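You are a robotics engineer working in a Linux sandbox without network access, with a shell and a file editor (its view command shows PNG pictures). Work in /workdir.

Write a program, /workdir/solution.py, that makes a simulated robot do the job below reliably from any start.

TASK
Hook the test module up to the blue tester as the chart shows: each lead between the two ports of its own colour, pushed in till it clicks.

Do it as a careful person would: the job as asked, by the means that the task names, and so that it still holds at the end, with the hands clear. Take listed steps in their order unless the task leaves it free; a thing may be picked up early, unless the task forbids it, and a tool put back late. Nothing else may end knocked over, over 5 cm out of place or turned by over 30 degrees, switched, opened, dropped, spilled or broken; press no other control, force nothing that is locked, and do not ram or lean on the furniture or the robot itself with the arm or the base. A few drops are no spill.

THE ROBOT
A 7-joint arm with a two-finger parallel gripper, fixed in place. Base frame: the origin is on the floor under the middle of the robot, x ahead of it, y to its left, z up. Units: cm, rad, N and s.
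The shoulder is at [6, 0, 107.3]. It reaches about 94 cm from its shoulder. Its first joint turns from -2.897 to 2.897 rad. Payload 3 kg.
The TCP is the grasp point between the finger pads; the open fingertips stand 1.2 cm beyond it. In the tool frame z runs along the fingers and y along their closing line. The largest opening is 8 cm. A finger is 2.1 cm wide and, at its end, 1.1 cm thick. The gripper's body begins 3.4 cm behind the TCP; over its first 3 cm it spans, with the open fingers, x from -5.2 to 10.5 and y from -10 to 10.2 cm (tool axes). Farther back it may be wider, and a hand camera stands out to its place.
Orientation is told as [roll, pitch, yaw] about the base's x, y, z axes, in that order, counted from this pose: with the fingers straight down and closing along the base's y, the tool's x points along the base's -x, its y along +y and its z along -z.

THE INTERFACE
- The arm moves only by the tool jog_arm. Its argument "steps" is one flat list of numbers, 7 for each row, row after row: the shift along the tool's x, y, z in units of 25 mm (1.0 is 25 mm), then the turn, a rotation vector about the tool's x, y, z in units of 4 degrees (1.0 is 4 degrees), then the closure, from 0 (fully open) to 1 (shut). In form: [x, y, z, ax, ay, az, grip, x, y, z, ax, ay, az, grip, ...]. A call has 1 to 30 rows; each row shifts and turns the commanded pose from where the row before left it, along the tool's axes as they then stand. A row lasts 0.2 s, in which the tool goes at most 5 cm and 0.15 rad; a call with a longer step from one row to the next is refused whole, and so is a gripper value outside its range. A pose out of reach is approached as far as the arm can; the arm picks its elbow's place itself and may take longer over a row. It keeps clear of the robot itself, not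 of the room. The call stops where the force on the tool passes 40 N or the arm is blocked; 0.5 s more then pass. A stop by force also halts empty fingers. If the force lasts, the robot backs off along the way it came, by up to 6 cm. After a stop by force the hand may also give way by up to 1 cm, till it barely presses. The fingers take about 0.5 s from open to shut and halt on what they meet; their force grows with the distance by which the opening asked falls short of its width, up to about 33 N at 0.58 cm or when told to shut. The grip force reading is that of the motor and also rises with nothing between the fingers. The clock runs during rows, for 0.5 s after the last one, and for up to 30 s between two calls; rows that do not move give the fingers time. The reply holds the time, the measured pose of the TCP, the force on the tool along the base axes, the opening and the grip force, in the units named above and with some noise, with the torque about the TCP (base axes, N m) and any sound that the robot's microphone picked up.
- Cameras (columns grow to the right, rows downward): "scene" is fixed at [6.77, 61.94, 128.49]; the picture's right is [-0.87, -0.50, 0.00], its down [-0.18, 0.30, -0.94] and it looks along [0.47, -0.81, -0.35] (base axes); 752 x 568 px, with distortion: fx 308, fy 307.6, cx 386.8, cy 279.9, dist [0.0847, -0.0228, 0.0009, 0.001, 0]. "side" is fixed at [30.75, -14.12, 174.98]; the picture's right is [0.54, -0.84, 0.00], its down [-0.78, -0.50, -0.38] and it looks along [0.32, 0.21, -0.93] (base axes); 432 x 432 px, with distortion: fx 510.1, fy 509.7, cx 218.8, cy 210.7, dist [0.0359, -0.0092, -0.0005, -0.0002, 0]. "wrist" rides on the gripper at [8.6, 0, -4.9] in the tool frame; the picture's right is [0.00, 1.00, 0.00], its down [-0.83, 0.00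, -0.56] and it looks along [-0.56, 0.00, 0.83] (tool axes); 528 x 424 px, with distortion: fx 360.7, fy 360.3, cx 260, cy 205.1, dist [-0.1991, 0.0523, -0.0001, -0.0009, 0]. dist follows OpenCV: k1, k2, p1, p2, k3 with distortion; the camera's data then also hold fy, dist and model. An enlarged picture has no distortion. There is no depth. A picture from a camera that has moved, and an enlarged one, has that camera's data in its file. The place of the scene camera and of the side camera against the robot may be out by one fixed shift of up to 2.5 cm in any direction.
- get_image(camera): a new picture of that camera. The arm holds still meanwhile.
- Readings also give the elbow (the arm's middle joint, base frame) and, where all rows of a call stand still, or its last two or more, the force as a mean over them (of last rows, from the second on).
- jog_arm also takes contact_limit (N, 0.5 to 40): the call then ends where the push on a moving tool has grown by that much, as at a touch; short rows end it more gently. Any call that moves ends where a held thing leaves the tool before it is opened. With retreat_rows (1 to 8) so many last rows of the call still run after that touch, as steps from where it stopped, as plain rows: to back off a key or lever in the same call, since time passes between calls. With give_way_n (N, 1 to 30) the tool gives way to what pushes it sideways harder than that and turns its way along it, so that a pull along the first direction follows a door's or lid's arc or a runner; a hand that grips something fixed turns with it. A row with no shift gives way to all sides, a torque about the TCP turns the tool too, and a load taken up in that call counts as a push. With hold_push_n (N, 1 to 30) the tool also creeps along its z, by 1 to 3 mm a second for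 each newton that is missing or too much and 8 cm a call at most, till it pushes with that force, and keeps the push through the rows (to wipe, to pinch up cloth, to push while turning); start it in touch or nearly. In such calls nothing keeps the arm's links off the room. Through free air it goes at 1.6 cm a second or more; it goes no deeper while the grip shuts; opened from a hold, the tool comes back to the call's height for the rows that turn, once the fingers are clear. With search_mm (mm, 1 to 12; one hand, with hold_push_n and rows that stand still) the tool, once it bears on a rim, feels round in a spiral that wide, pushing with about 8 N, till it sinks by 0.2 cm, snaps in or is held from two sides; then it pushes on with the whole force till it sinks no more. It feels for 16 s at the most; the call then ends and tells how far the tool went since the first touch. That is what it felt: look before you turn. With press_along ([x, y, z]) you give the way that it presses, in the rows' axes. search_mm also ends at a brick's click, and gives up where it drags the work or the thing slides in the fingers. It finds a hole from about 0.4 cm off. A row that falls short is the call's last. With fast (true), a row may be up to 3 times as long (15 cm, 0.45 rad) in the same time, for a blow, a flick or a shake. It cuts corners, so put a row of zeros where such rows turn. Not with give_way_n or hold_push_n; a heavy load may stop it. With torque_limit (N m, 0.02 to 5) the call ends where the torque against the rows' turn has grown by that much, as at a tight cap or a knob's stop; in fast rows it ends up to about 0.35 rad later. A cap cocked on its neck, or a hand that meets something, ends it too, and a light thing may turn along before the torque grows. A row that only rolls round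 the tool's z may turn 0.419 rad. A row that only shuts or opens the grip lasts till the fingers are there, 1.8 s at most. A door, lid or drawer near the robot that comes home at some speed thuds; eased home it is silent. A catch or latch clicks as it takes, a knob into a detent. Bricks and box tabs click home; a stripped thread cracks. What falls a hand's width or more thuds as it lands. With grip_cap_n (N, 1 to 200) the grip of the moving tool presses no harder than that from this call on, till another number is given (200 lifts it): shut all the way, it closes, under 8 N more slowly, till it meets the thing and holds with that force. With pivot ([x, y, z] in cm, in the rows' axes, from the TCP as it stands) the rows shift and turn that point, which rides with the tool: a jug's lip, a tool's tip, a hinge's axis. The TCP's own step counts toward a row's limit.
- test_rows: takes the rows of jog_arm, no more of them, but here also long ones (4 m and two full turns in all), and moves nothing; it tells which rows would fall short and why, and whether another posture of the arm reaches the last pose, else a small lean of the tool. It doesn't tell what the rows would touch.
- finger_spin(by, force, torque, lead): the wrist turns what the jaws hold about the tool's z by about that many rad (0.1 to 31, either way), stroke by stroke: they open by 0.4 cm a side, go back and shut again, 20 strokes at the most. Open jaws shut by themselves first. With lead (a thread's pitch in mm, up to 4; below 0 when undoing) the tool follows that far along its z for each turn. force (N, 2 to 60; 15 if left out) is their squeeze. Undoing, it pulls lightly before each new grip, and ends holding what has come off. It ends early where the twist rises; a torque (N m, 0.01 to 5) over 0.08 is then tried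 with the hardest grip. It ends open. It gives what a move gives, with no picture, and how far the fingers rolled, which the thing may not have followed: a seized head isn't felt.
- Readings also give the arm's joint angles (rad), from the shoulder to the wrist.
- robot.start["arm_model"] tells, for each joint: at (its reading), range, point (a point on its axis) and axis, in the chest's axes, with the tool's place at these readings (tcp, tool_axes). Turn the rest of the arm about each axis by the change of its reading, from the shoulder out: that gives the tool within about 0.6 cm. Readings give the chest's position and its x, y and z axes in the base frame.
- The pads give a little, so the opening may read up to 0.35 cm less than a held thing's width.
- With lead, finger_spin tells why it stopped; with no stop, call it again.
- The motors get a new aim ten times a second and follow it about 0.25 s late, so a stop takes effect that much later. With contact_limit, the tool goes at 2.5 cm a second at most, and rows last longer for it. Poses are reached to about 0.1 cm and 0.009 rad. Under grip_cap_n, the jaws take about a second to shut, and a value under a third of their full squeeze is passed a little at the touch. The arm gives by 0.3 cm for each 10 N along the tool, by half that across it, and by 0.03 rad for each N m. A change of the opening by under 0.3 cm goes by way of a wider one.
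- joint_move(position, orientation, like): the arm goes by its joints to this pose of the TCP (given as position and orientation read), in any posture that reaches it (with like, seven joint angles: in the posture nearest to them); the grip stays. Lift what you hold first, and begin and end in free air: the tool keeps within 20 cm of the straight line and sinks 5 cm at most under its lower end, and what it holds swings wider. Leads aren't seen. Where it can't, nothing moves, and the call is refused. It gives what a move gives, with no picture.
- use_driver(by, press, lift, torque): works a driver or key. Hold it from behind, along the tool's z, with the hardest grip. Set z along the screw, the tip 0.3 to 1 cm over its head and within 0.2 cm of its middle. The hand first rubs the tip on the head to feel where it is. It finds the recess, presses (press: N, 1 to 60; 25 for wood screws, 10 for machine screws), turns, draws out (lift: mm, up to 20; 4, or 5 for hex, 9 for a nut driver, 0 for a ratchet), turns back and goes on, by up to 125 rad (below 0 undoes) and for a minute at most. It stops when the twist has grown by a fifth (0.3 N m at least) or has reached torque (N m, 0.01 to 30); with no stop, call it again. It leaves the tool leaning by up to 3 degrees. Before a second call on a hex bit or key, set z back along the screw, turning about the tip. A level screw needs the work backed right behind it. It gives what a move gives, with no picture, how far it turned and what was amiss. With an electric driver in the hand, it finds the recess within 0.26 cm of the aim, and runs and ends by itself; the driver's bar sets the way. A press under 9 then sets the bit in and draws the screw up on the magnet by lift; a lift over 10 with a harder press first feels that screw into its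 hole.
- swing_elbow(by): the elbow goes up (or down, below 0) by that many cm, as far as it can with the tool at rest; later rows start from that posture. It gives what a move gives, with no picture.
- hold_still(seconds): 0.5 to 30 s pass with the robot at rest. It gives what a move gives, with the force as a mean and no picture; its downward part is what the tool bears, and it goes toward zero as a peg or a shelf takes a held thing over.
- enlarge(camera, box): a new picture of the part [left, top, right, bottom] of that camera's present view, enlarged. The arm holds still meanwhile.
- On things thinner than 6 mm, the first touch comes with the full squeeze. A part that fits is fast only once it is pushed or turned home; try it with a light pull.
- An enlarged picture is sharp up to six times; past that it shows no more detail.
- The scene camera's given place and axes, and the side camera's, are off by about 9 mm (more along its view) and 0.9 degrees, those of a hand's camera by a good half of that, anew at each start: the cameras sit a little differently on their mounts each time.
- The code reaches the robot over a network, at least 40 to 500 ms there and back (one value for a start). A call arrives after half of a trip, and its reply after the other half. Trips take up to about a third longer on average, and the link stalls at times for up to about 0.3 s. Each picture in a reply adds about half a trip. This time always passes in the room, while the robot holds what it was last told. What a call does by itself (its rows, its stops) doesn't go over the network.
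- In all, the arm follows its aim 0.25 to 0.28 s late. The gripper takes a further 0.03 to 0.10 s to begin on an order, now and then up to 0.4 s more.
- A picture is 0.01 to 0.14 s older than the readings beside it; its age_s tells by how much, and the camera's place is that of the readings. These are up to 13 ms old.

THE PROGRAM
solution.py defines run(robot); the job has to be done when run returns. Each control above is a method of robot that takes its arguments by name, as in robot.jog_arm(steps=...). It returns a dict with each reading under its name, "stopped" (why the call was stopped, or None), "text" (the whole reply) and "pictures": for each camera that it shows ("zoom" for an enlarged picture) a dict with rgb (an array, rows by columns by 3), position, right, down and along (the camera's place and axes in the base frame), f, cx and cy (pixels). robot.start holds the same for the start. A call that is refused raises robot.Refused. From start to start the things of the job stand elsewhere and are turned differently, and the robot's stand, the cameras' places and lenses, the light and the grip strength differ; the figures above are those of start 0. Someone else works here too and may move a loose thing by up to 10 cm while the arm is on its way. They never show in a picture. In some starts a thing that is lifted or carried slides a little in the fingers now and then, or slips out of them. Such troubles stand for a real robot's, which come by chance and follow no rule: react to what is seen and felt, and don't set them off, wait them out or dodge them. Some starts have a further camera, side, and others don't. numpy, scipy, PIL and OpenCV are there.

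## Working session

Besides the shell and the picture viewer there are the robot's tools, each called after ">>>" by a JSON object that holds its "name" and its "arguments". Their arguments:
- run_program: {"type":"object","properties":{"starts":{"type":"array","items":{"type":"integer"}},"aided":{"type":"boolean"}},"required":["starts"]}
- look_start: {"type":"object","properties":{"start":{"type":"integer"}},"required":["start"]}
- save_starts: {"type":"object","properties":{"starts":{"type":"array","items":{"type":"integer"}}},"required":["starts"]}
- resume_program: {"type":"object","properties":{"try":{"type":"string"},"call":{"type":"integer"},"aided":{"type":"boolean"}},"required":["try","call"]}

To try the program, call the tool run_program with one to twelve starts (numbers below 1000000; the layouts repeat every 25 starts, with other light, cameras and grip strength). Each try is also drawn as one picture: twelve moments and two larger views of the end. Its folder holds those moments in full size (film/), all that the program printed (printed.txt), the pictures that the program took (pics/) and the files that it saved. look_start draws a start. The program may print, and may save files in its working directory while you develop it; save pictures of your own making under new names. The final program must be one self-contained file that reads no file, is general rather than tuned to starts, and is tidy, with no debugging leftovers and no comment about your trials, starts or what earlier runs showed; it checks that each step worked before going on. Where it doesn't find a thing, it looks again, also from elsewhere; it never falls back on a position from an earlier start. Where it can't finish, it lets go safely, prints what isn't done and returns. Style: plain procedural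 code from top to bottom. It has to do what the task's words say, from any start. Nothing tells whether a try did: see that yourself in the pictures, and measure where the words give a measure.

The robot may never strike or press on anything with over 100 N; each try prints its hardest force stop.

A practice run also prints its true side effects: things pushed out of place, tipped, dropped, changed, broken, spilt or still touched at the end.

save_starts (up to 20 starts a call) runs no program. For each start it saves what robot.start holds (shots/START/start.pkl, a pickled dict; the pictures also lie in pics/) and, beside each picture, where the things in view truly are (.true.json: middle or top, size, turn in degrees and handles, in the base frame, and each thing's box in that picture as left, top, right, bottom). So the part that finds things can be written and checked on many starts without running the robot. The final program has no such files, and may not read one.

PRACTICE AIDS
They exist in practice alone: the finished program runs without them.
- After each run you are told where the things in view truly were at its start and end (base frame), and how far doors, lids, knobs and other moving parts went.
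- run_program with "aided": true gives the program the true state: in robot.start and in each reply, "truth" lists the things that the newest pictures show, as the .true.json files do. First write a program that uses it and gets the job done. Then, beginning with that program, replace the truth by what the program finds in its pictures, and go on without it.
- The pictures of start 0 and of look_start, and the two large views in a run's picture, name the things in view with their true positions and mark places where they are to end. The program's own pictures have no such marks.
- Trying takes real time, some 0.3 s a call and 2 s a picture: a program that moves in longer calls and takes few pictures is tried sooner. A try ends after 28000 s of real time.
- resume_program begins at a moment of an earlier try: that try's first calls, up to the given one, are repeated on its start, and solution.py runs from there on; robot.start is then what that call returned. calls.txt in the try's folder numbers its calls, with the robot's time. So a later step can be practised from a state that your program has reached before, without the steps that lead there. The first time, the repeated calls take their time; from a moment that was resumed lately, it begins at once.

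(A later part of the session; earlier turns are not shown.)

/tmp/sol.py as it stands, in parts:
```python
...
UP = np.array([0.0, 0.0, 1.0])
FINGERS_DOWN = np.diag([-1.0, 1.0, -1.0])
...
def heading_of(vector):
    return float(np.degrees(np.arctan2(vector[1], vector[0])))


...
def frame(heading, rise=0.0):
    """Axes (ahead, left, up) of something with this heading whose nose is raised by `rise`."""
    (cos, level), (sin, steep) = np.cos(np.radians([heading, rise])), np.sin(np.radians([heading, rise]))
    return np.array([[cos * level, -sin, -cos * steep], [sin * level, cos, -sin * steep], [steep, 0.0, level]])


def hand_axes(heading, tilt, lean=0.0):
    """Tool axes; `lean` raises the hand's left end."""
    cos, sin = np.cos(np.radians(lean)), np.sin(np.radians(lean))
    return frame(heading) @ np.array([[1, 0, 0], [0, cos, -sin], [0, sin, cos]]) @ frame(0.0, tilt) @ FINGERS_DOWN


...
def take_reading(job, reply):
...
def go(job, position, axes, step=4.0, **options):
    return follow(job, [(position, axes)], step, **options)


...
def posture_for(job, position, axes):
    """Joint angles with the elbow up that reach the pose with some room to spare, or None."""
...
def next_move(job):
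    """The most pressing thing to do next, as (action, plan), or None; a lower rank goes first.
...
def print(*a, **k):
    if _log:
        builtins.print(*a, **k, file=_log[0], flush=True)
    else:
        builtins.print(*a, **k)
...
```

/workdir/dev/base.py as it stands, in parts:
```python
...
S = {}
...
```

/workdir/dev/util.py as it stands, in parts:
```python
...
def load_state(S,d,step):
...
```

```bash
cd /workdir && grep -v "^   opt" runs/012_start109/log.txt | grep -B7 -A4 "SHORT" | cut -c1-200; grep -v "^   opt" runs/012_start110/log.txt | grep -B6 -A2 "SHORT" | cut -c1-200;  awk '$2>395 && $2<470' runs/012_start109/calls.txt | tr '\n' ';'; cat /tmp/g.py
```

```text
  push1 short 0.74 False snaps 0  push2 short 0.00 True snaps 1
5 plug_in red tester t 308.9 4 / 4
  look q1.00 d[-0.05 -0.09 -0.01] h-0.6 r-0.1
  look q1.00 d[ 0.02 -0.08 -0.03] h-0.6 r-1.4
  grip 1.87 [-0.01 -0.01  0.02] F[0.1, 0.0, -0.4] c0.0 body turn 0 tilt 30.0 op 3.8 cov False
  carry h9.0 True None 1.88 F[0.2, -0.6, -1.0]
  push1 short 0.72 False snaps 0  push2 short 0.02 True snaps 1
  SHORT [-0.   0.1 11.4] 0.01 [-2.138 -0.586  2.871  2.15  -0.878 -0.171  0.932]
  SHORT [-0.   0.2 10.8] 0.0 [-2.143 -0.569  2.875  2.161 -0.881 -0.166  0.93 ]
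  TRAVEL STOP the force on the tool passed its limit at 40 N (the readings are from after the stop); the commanded pose is now the measured one [50.58 45.59 88.94] [ 46.3  26.4 108.2]
6 rake yellow tester t 374.0 3 / 3
  rake down [-0.16  0.13  0.08] False 23 [-7. -7. -0.]
  rake end [-0.23  0.1   0.06] False [0.5, 0.1, -0.2]
  look q1.00 d[-0.04 -0.04 -0.  ] h-0.0 r-0.0
  look q1.00 d[-0.   -0.03 -0.01] h-0.3 r-1.1
  grip 1.9 [-0.02  0.05  0.02] F[-0.7, -0.4, 0.2] c0.0 body turn 0 tilt 30.0 op 3.8 cov False
  seating lean 15 room 0.86
  carry h9.0 True None 1.9 F[-1.0, 0.4, 0.0]
  push1 short 0.89 False snaps 0  push2 short -0.17 True snaps 1
  SHORT [-0.1  0.3 10.7] 0.02 [-2.072 -0.644  2.862  1.998 -1.21  -0.209  1.695]
  SHORT [-0.   0.1  9.9] 0.01 [-2.08  -0.621  2.871  2.014 -1.203 -0.202  1.679]
5 plug_in black module t 289.6 4 / 4
  look q0.79 d[ 0.14 -0.05 -0.  ] h0.9 r-0.1
222 395.4 s jog_arm;223 396.3 s jog_arm;224 398.1 s jog_arm;225 399.4 s jog_arm;226 401.2 s joint_move;227 402.5 s hold_still;228 402.7 s get_image;229 405.6 s joint_move;230 406.9 s hold_still;231 407.1 s get_image;232 413.3 s joint_move;233 415.2 s jog_arm;234 416.5 s hold_still;235 416.7 s get_image;236 418.0 s jog_arm;237 419.3 s hold_still;238 419.4 s get_image;239 421.3 s jog_arm;240 422.2 s jog_arm;241 423.0 s jog_arm;242 423.9 s jog_arm;243 426.0 s jog_arm;244 427.1 s jog_arm;245 437.5 s jog_arm;246 439.6 s jog_arm;247 440.5 s jog_arm;248 441.4 s jog_arm;249 442.6 s hold_still;250 442.8 s get_image;251 444.9 s jog_arm;252 447.2 s jog_arm;253 449.1 s jog_arm;254 450.2 s jog_arm;255 451.4 s jog_arm;256 452.7 s jog_arm;257 455.2 s joint_move;258 456.5 s hold_still;259 456.7 s get_image;260 459.7 s joint_move;261 460.9 s hold_still;262 461.1 s get_image;263 467.0 s joint_move;264 468.7 s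 jog_arm;265 469.9 s hold_still;import sys,time; sys.path.insert(0,'dev'); sys.path.insert(0,'/tmp')
from util import *; import sol as S; from sol import *
ims=[]
L=[a.split(':') for a in sys.argv[1:]]
for d,step in L:
    d='runs/'+d.replace('-','_start'); job=load_state(S,d,int(step)); t=time.time()
    job.plugs=[p for p in job.plugs if p.seen]
    for colour in COLOURS:
        if sum(plug.colour == colour for plug in job.plugs) + len(ports_in_use(job, colour)) < 2:
            job.plugs += filter(None, [guess_plug(job, colour)])
    assign_boxes(job)
    m=next_move(job); im=S.drawmap(job); H,W=job.map['red'].shape
    px=lambda p:(lambda a:(int(W-1-a[0]-60),int(H-1-a[1]-30)))(map_cells(job,p))
    if m:
        a,g=m; print(d,step,a.__name__,g.plug.colour,g.plug.kind,f'{time.time()-t:.1f}s',end=' ')
        ps=[(g.position,g.axes)] if hasattr(g,'position') else []
        if hasattr(g,'grip'): print(g.grip.turn,g.grip.tilt,end='')
        print()
        if a is shift: r=plan_rest(job,g); ps.append((r.position,r.axes))
        ps+=getattr(g,'poses',[])
        for k,(p,ax) in enumerate(ps):
            cv2.line(im,px(p-10*ax[:,1]),px(p+10*ax[:,1]),(255,255,0) if k==0 else (200,200,200),1); cv2.line(im,px(p),px(p+8*ax[:,0]),(255,255,0) if k==0 else (200,200,200),1)
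        cv2.putText(im,a.__name__,(5,60),0,.8,(255,255,255),2)
    im=cv2.resize(im,None,fx=.66,fy=.66,interpolation=cv2.INTER_AREA); cv2.putText(im,d[5:]+' '+step,(5,20),0,.6,(255,255,255),1); ims.append(im)
while len(ims)%3: ims.append(ims[0]*0)
cv2.imwrite('/tmp/m.png',np.vstack([np.hstack(ims[j:j+3]) for j in range(0,len(ims),3)]))
```

```bash
cd /workdir && cat dev/base.py | head -40; cat dev/build.sh; awk '$2>305 && $2<362' runs/012_start109/calls.txt | tr '\n' ';'; cat > /tmp/a.py <<'E'
import sys,glob; sys.path[:0]=['/tmp','/workdir/dev']
import sol as S, util, numpy as np
for d,st in (('runs/012_start109',5),('runs/012_start110',4),('runs/012_start113',13)):
    job=util.load_state(S,d,st); a,g=S.next_move(job)
    print(a.__name__,g.plug.colour,g.position.round(1),S.heading_of(g.axes[:,1])-90)
    for h in (21,9,4,0): print(h,S.posture_for(job,g.position+h*S.UP,g.axes).round(2))
E
python /tmp/a.py | grep -v opt
```

```text
import pickle, time
import numpy as np, cv2
from scipy.spatial.transform import Rotation as Rot
DOWN = np.diag([-1.0, 1.0, -1.0])
S = {}
def note(r):
    S['r']=r; S['p']=np.array(r['position'],float)
    S['R']=Rot.from_euler('xyz',r['orientation']).as_matrix()@DOWN
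    return r
def ori(yaw,tilt):
    return Rot.from_euler('ZY',[yaw,-tilt],degrees=True).as_matrix()@DOWN
def rows_to(p0,R0,p,R,grip,step=4.0,turn=0.13):
    rv=Rot.from_matrix(R0.T@R).as_rotvec()
    n=max(1,int(np.ceil(max(np.linalg.norm(p-p0)/step,np.linalg.norm(rv)/turn))))
    out=[]
    for i in range(n):
        Ri=R0@Rot.from_rotvec(rv*i/n).as_matrix()
        out.append(list(Ri.T@(p-p0)/n/2.5)+list(np.degrees(rv)/n/4)+[grip])
    return out
def go(robot,p,R,grip=0.0,step=4.0,**kw):
    rows=rows_to(S['p'],S['R'],np.array(p,float),R,grip,step)
    for i in range(0,len(rows),30):
        r=note(robot.jog_arm(steps=[float(v) for w in rows[i:i+30] for v in w],**kw))
        if r['stopped']: break
    return r
def save(name,obj): pickle.dump(obj,open(name+'.pkl','wb'))
def proj(pic,P):
    P=np.atleast_2d(P)-pic['position']
    c=np.stack([P@pic['right'],P@pic['down'],P@pic['along']],1)
    K=np.array([[pic['f'],0,pic['cx']],[0,pic.get('fy',pic['f']),pic['cy']],[0,0,1]])
    return cv2.projectPoints(c,np.zeros(3),np.zeros(3),K,np.array(pic.get('dist',np.zeros(5)),float))[0][:,0]
def campic(cam='wrist'):
    w=dict(S['w0']); R=S['R']
    w['position']=S['p']+R@np.array([8.6,0,-4.9]); w['right']=R[:,1]; w['down']=R@np.array([-.827,0,-.562]); w['along']=R@np.array([-.562,0,.827])
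    return w
def zoom(robot,P,half,pic=None,cam='wrist'):
    u,v=proj(pic or campic(),P)[0]
    return robot.enlarge(camera=cam,box=[int(u-half),int(v-half*.8),int(u+half),int(v+half*.8)])
#!/bin/bash
cd /workdir
if [ "$1" = final ]; then cat dev/p1.py dev/p2.py dev/p3.py dev/p9.py | grep -v '# DBG$' > solution.py
else cat dev/p1.py dev/p2.py dev/p3.py dev/p9.py dev/dbg.py > solution.py; fi
cp solution.py /tmp/sol.py; python -m py_compile solution.py && python -m pyflakes solution.py 2>/dev/null; rm -rf __pycache__
176 305.2 s hold_still;177 305.3 s get_image;178 307.7 s joint_move;179 308.9 s hold_still;180 309.1 s get_image;181 315.5 s joint_move;182 317.2 s jog_arm;183 318.5 s hold_still;184 318.6 s get_image;185 319.9 s jog_arm;186 321.2 s hold_still;187 321.4 s get_image;188 323.2 s jog_arm;189 324.1 s jog_arm;190 326.2 s jog_arm;191 327.2 s jog_arm;192 338.6 s jog_arm;193 340.6 s jog_arm;194 341.5 s jog_arm;195 342.4 s jog_arm;196 343.7 s hold_still;197 343.9 s get_image;198 345.9 s jog_arm;199 348.4 s jog_arm;200 349.7 s jog_arm;201 350.8 s jog_arm;202 351.7 s jog_arm;203 352.6 s jog_arm;204 353.9 s jog_arm;205 355.9 s joint_move;206 361.8 s joint_move;plug_in red [38.9 26.6 76. ] -64.32952092285983Traceback (most recent call last):
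  File "/tmp/a.py", line 6, in <module>
    for h in (21,9,4,0): print(h,S.posture_for(job,g.position+h*S.UP,g.axes).round(2))
                                 ^^^^^^^^^^^^^^^^^^^^^^^^^^^^^^^^^^^^^^^^^^^^^^^^^
AttributeError: 'NoneType' object has no attribute 'round'
```

```bash
cd /workdir && cat > /tmp/a.py <<'E'
import sys,glob; sys.path[:0]=['/tmp','/workdir/dev']
import sol as S, util, numpy as np
for d,st in (('runs/012_start109',5),('runs/012_start110',4),('runs/012_start113',13)):
    job=util.load_state(S,d,st); a,g=S.next_move(job)
    print(); print(a.__name__,g.plug.colour,g.position.round(1),S.heading_of(g.axes[:,1])-90)
    for h,t in ((21,30),(21,15),(21,0),(9,0),(4,0),(0,0)): 
        q=S.posture_for(job,g.position+h*S.UP,S.frame(t)@g.axes); print(h,t,None if q is None else q.round(2))
E
python /tmp/a.py | grep -v opt
cat > dev/trace.py <<'E'


def run(robot):
    import sys; sys.path.insert(0,'/workdir/dev')
    import util, types, gzip
    me=types.SimpleNamespace(**globals())
    old=util.load_state(me,'/workdir/runs/012_start109',5)
    take_reading(old,robot.start); job=old; job.aim=(job.tcp,job.axes)
    model=job.robot.start
    class R:
        start=model; Refused=robot.Refused
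        def __getattr__(s,n):
            def f(**k):
                r=getattr(robot,n)(**k)
                if n in('jog_arm','joint_move'): builtins.print(n,np.round(r['position']),np.round(r['joint angles'],2),np.round(k.get('like',[]),2))
                return r
            return f
    job.robot=R()
    a,g=next_move(job); a(job,g)
E
cat /tmp/sol.py dev/trace.py > solution.py
```

```text
plug_in red [38.9 26.6 76. ] -64.32952092285983
21 30 [ 0.8  -0.22  0.03  2.64 -0.75  0.8   1.98]
21 15 [-0.06 -0.27  0.91  2.58 -0.42  0.84  1.98]
21 0 None
9 0 [ 2.14  0.57 -1.22  2.53  0.11  0.65  1.93]
4 0 [ 1.96  0.66 -1.01  2.51  0.19  0.55  1.93]
0 0 [ 1.87  0.75 -0.88  2.47  0.29  0.48  1.89]

plug_in red [38.8 27.7 76.1] -52.87648225528161
21 30 [ 0.88 -0.24 -0.07  2.67 -0.84  0.7   1.87]
21 15 [ 0.48 -0.2   0.37  2.6  -0.65  0.81  1.98]
21 0 [-0.26 -0.31  1.13  2.53 -0.3   0.87  1.96]
9 0 [ 2.12  0.48 -1.2   2.57 -0.11  0.54  1.95]
4 0 [ 1.95  0.61 -0.99  2.55  0.03  0.43  1.9 ]
0 0 [ 1.82  0.69 -0.84  2.51  0.06  0.35  1.92]

plug_in blue [35.3 37.5 76. ] -40.25269152661576
21 30 [ 1.07 -0.11 -0.07  2.53 -0.83  0.69  1.83]
21 15 [ 0.56 -0.07  0.47  2.46 -0.69  0.83  1.98]
21 0 None
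9 0 [ 2.14  0.53 -1.06  2.43 -0.09  0.57  1.9 ]
4 0 [ 1.97  0.61 -0.87  2.4  -0.09  0.48  1.95]
0 0 [ 1.88  0.71 -0.77  2.37 -0.07  0.41  1.97]
```

>>> {"name": "resume_program", "arguments": {"try": "012_start109", "call": 180}}

```text
start 109: the program ran to its end; ended at 348 s after 21 calls; force stops 0; side effects: none; picture: runs/013_start109/film.png
truly, at the start (base frame, cm): red lead middle [29.4, 33.4, 74.4]; red plug middle [8.3, 54.4, 75.0], turned -140.0 degrees; red plug middle [50.5, 12.3, 75.0], turned -139.0 degrees; black lead middle [36.2, 34.9, 74.4]; black plug middle [14.4, 55.2, 75.0], turned -138.0 degrees; black plug middle [58.1, 14.7, 75.0], turned -138.0 degrees; yellow lead middle [30.8, 52.3, 74.3]; yellow plug middle [7.5, 70.2, 74.8], turned 55.0 degrees; yellow plug middle [54.9, 35.5, 74.8], turned 58.0 degrees; blue lead middle [41.9, 45.9, 74.4]; blue plug middle [25.2, 70.1, 74.8], turned 38.0 degrees; blue plug middle [59.5, 22.5, 74.8], turned 42.0 degrees; blue tester middle [61.4, 47.1, 80.5], turned -45.0 degrees
truly, at the end (base frame, cm): red lead middle [26.9, 53.4, 76.2]; red plug middle [27.3, 75.2, 78.8], turned 102.0 degrees; red plug middle [47.1, 48.7, 78.8], turned -107.0 degrees; black lead middle [29.8, 45.5, 75.5]; black plug middle [32.0, 70.0, 78.8], turned 54.0 degrees; black plug middle [47.2, 23.9, 75.0], turned -132.0 degrees; yellow lead middle [37.3, 46.5, 75.1]; yellow plug middle [36.4, 64.6, 78.8], turned 8.0 degrees; yellow plug middle [60.1, 32.5, 74.8], turned 64.0 degrees; blue lead middle [44.6, 39.4, 75.2]; blue plug middle [41.1, 59.4, 78.8], turned -47.0 degrees; blue plug middle [61.5, 19.0, 74.8], turned -162.0 degrees; blue tester middle [61.4, 47.1, 80.5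], turned -45.0 degrees; test module middle [40.2, 72.7, 78.4], turned -48.0 degrees; wiring chart middle [69.6, 71.9, 87.3], turned -49.0 degrees
   opt pl t-red 1.9+0.0
joint_move [39. 27. 97.] [-0.04 -0.26  0.88  2.57 -0.43  0.85  2.  ] [-0.06 -0.27  0.91  2.58 -0.42  0.84  1.98]
jog_arm [39. 26. 85.] [-1.04 -0.51  1.94  2.54  0.    0.64  2.01] []
  look q1.00 d[ 0.99 -0.29 -0.  ] h-0.2 r-0.1
jog_arm [39. 26. 80.] [-1.13 -0.7   2.09  2.53  0.3   0.53  1.83] []
  look q1.00 d[ 1.07 -0.3  -0.02] h-0.2 r-1.3
jog_arm [39. 26. 79.] [-1.15 -0.76  2.14  2.51  0.4   0.52  1.77] []
jog_arm [39. 26. 78.] [-1.15 -0.76  2.14  2.51  0.4   0.52  1.78] []
jog_arm [39. 26. 76.] [-1.22 -0.8   2.22  2.49  0.44  0.48  1.78] []
jog_arm [39. 26. 76.] [-1.22 -0.8   2.22  2.49  0.44  0.48  1.78] []
  grip 1.91 [-0.03 -0.03  0.04] F[0.7, -0.2, -0.3] c0.1 body turn 0 tilt 30.0 op 3.8 cov False
jog_arm [45. 46. 83.] [-2.08 -0.53  2.88  2.29 -0.45 -0.2   0.55] []
  carry h9.0 True None 1.92 F[-0.7, 0.5, -1.0]
jog_arm [45. 46. 80.] [-2.05 -0.63  2.85  2.26 -0.42 -0.27  0.56] []
jog_arm [45. 46. 80.] [-2.05 -0.62  2.85  2.26 -0.43 -0.26  0.56] []
jog_arm [46. 47. 80.] [-2.09 -0.65  2.88  2.19 -0.51 -0.22  0.62] []
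  push1 short 0.70 False snaps 0jog_arm [46. 48. 80.] [-2.13 -0.67  2.85  2.08 -0.98 -0.2   1.06] []
  push2 short -0.03 True snaps 1
jog_arm [47. 48. 80.] [-2.11 -0.68  2.82  2.08 -0.98 -0.21  1.06] []
jog_arm [46. 48. 82.] [-2.15 -0.61  2.87  2.12 -0.99 -0.18  1.04] []
jog_arm [46. 47. 82.] [-2.14 -0.6   2.86  2.13 -0.99 -0.17  1.04] []
  SHORT [-0.2  0.3 11.6] 0.01 [-2.142 -0.595  2.859  2.126 -0.99  -0.169  1.04 ]
```

```bash
cd /workdir && tail -2 runs/013_start109/calls.txt; cat > /tmp/t.py <<'E'


def run(robot):
    job=SimpleNamespace(robot=robot,grip=0.6,snaps=0,bench=74.0); take_reading(job,robot.start); job.aim=(job.tcp,job.axes)
    P=lambda s:print(s,job.tcp.round(1),job.joints.round(2),job.reply['elbow'],job.reply['stopped'])
    P('start')
    p0,a0=job.aim
    take_reading(job,robot.swing_elbow(by=-6.0)); P('swing')
    go(job,p0+12*UP,a0); P('rise')
    go(job,p0,a0); P('back')
    go(job,p0+12*UP,a0); P('rise plain')
    job.aim=(job.tcp,job.axes)
    go(job,p0+12*UP,hand_axes(heading_of(a0[:,1])-90,0)); P('rise righted')
E
cat /tmp/sol.py /tmp/t.py > solution.py
```

```text
200 347.5 s jog_arm
201 348.4 s jog_arm
```

>>> {"name": "resume_program", "arguments": {"try": "013_start109", "call": 201}}

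```text
start 109: the program ran to its end; ended at 353 s after 5 calls; force stops 0; side effects: none; picture: runs/014_start109/film.png
truly, at the start (base frame, cm): red lead middle [29.4, 33.4, 74.4]; red plug middle [8.3, 54.4, 75.0], turned -140.0 degrees; red plug middle [50.5, 12.3, 75.0], turned -139.0 degrees; black lead middle [36.2, 34.9, 74.4]; black plug middle [14.4, 55.2, 75.0], turned -138.0 degrees; black plug middle [58.1, 14.7, 75.0], turned -138.0 degrees; yellow lead middle [30.8, 52.3, 74.3]; yellow plug middle [7.5, 70.2, 74.8], turned 55.0 degrees; yellow plug middle [54.9, 35.5, 74.8], turned 58.0 degrees; blue lead middle [41.9, 45.9, 74.4]; blue plug middle [25.2, 70.1, 74.8], turned 38.0 degrees; blue plug middle [59.5, 22.5, 74.8], turned 42.0 degrees; blue tester middle [61.4, 47.1, 80.5], turned -45.0 degrees
truly, at the end (base frame, cm): red lead middle [26.9, 53.4, 76.2]; red plug middle [27.3, 75.2, 78.8], turned 103.0 degrees; red plug middle [47.1, 48.7, 78.8], turned -115.0 degrees; black lead middle [30.0, 45.4, 75.5]; black plug middle [32.0, 70.0, 78.8], turned 54.0 degrees; black plug middle [47.4, 23.8, 75.0], turned -132.0 degrees; yellow lead middle [37.3, 46.5, 75.1]; yellow plug middle [36.4, 64.6, 78.8], turned 7.0 degrees; yellow plug middle [60.1, 32.5, 74.8], turned 64.0 degrees; blue lead middle [44.6, 39.4, 75.2]; blue plug middle [41.1, 59.4, 78.8], turned -47.0 degrees; blue plug middle [61.5, 19.0, 74.8], turned -162.0 degrees; blue tester middle [61.4, 47.1, 80.5], turned -45.0 degrees; test module middle [40.2, 72.7, 78.4], turned -48.0 degrees; wiring chart middle [69.6, 71.9, 87.3], turned -49.0 degrees
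start [46.4 47.5 82.5] [-2.13 -0.6   2.85  2.13 -0.96 -0.17  1.02] [20.89, 19.04, 128.69] None
swing [46.4 47.5 82.4] [-2.13 -0.6   2.85  2.13 -0.96 -0.17  1.02] [20.89, 19.04, 128.69] None
  SHORT [ 0.   0.1 11.5] 0.0 [-2.149 -0.576  2.869  2.142 -0.96  -0.159  1.009]
rise [46.4 47.4 83. ] [-2.15 -0.58  2.87  2.14 -0.96 -0.16  1.01] [21.28, 19.03, 129.42] None
back [46.4 47.5 82.6] [-2.14 -0.59  2.86  2.13 -0.96 -0.17  1.01] [21.06, 18.63, 129.27] None
  SHORT [ 0.1  0.  11.1] 0.01 [-2.131 -0.571  2.854  2.147 -0.955 -0.166  1.007]
rise plain [46.4 47.4 83.4] [-2.13 -0.57  2.85  2.15 -0.96 -0.17  1.01] [20.57, 18.69, 129.82] None
  SHORT [ 0.   0.  11.1] 0.53 [-2.133 -0.571  2.854  2.147 -0.955 -0.166  1.007]
rise righted [46.4 47.4 83.4] [-2.13 -0.57  2.85  2.15 -0.96 -0.17  1.01] [20.57, 18.69, 129.82] None
```

```bash
cd /workdir && cat > /tmp/t.py <<'E'


def run(robot):
    job=SimpleNamespace(robot=robot,grip=0.6,snaps=0,bench=74.0); take_reading(job,robot.start); job.aim=(job.tcp,job.axes)
    P=lambda s:print(s,job.tcp.round(1),job.joints.round(2),job.reply['time'],job.reply['stopped'])
    P('start')
    p0,a0=job.aim
    for h in (4,12):
        o=Rotation.from_matrix(a0 @ FINGERS_DOWN).as_euler("xyz")
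        take_reading(job,robot.joint_move(position=(p0+h*UP).tolist(),orientation=o.tolist(),like=job.joints.tolist())); P('jm')
E
cat /tmp/sol.py /tmp/t.py > solution.py
```

```text
(no output)
```

>>> {"name": "resume_program", "arguments": {"try": "013_start109", "call": 201}}

```text
start 109: the program ran to its end; ended at 354 s after 2 calls; force stops 0; side effects: none; picture: runs/015_start109/film.png
truly, at the start (base frame, cm): red lead middle [29.4, 33.4, 74.4]; red plug middle [8.3, 54.4, 75.0], turned -140.0 degrees; red plug middle [50.5, 12.3, 75.0], turned -139.0 degrees; black lead middle [36.2, 34.9, 74.4]; black plug middle [14.4, 55.2, 75.0], turned -138.0 degrees; black plug middle [58.1, 14.7, 75.0], turned -138.0 degrees; yellow lead middle [30.8, 52.3, 74.3]; yellow plug middle [7.5, 70.2, 74.8], turned 55.0 degrees; yellow plug middle [54.9, 35.5, 74.8], turned 58.0 degrees; blue lead middle [41.9, 45.9, 74.4]; blue plug middle [25.2, 70.1, 74.8], turned 38.0 degrees; blue plug middle [59.5, 22.5, 74.8], turned 42.0 degrees; blue tester middle [61.4, 47.1, 80.5], turned -45.0 degrees
truly, at the end (base frame, cm): red lead middle [26.9, 53.4, 76.2]; red plug middle [27.3, 75.2, 78.8], turned 103.0 degrees; red plug middle [47.1, 48.7, 78.8], turned -115.0 degrees; black lead middle [30.0, 45.4, 75.5]; black plug middle [32.0, 70.0, 78.8], turned 54.0 degrees; black plug middle [47.4, 23.8, 75.0], turned -132.0 degrees; yellow lead middle [37.3, 46.5, 75.1]; yellow plug middle [36.4, 64.6, 78.8], turned 7.0 degrees; yellow plug middle [60.1, 32.5, 74.8], turned 64.0 degrees; blue lead middle [44.6, 39.4, 75.2]; blue plug middle [41.1, 59.4, 78.8], turned -47.0 degrees; blue tester middle [61.4, 47.1, 80.5], turned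 -45.0 degrees; test module middle [40.2, 72.7, 78.4], turned -48.0 degrees; wiring chart middle [69.6, 71.9, 87.3], turned -49.0 degrees
start [46.4 47.5 82.5] [-2.13 -0.6   2.85  2.13 -0.96 -0.17  1.02] 348.2 None
jm [46.4 47.5 86.5] [-0.29  0.98  1.16  2.11 -1.8   0.68  1.21] 352.2 None
jm [46.5 47.4 94.5] [-0.42  0.95  1.37  2.14 -1.62  0.78  1.08] 353.4 None
```

```bash
cd /workdir && cat /tmp/c2.py | head -30; python /tmp/c2.py | cut -c1-200
```

```text
exec(open('/tmp/c.py').read().split("if __name__")[0])
print(len(hand_points(3.0)))
for i in range(25):
    job=mkjob(i)
    if len(job.boxes)<2: continue
    set_station(job); o=f'{i} '
    for kind,colour in PORT_ORDER:
        res=[]
        for full in (0,1):
            job.seated={p for p in PORT_ORDER if p!=(kind,colour)} if full else set()
            res.append([(s.lean,round(s.room,1)) for s in (plan_seating(job,kind,colour,t,nominal_hold(colour,t,b)) for _,t,b in port_grips(kind))])
        if any(r[0][0]!=0 or r[0][1]<.55 for r in res): o+=f' {kind[0]}-{colour} {res}'
    print(o.replace('np.float64',''))
249
4  m-blue [[(-18, 0.5), (-18, 0.6), (-12, 0.0)], [(-18, 0.5), (-18, 0.6), (-12, 0.0)]]
5  t-red [[(6, 0.9)], [(6, 0.9)]]
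7  m-blue [[(-15, 0.5), (-18, 0.8), (-12, 0.2)], [(-15, 0.5), (-18, 0.8), (-12, 0.2)]]
8  m-blue [[(-18, 0.5), (-18, 0.8), (-12, 0.1)], [(-18, 0.5), (-18, 0.8), (-12, 0.1)]]
10  t-red [[(15, 0.8)], [(12, 0.5)]]
12  m-blue [[(-12, 0.6), (-15, 0.9), (-9, 0.2)], [(-12, 0.6), (-15, 0.9), (-9, 0.2)]]
13 
14  m-blue [[(-24, 0.3), (-24, 0.6), (-15, -0.3)], [(-24, 0.3), (-24, 0.4), (-15, -0.3)]]
15  m-blue [[(-24, 0.5), (-27, 0.7), (-18, -0.3)], [(-24, 0.5), (-24, 0.3), (-18, -0.3)]]
16  m-blue [[(-27, 0.0), (-33, 0.8), (-24, -0.3)], [(-27, 0.0), (-27, 0.1), (-24, -0.3)]]
17 
18  m-blue [[(-18, 0.5), (-21, 0.7), (-12, -0.1)], [(-18, 0.5), (-21, 0.5), (-12, -0.1)]]
20  m-blue [[(-21, 0.5), (-18, 0.6), (-18, -0.3)], [(-21, 0.5), (-18, 0.6), (-18, -0.3)]]
21  m-blue [[(-9, 0.7), (-9, 0.7), (-6, 0.2)], [(-9, 0.7), (-9, 0.7), (-6, 0.2)]]
24  m-blue [[(-15, 0.5), (-18, 0.9), (-12, 0.2)], [(-15, 0.5), (-18, 0.9), (-12, 0.2)]]
```

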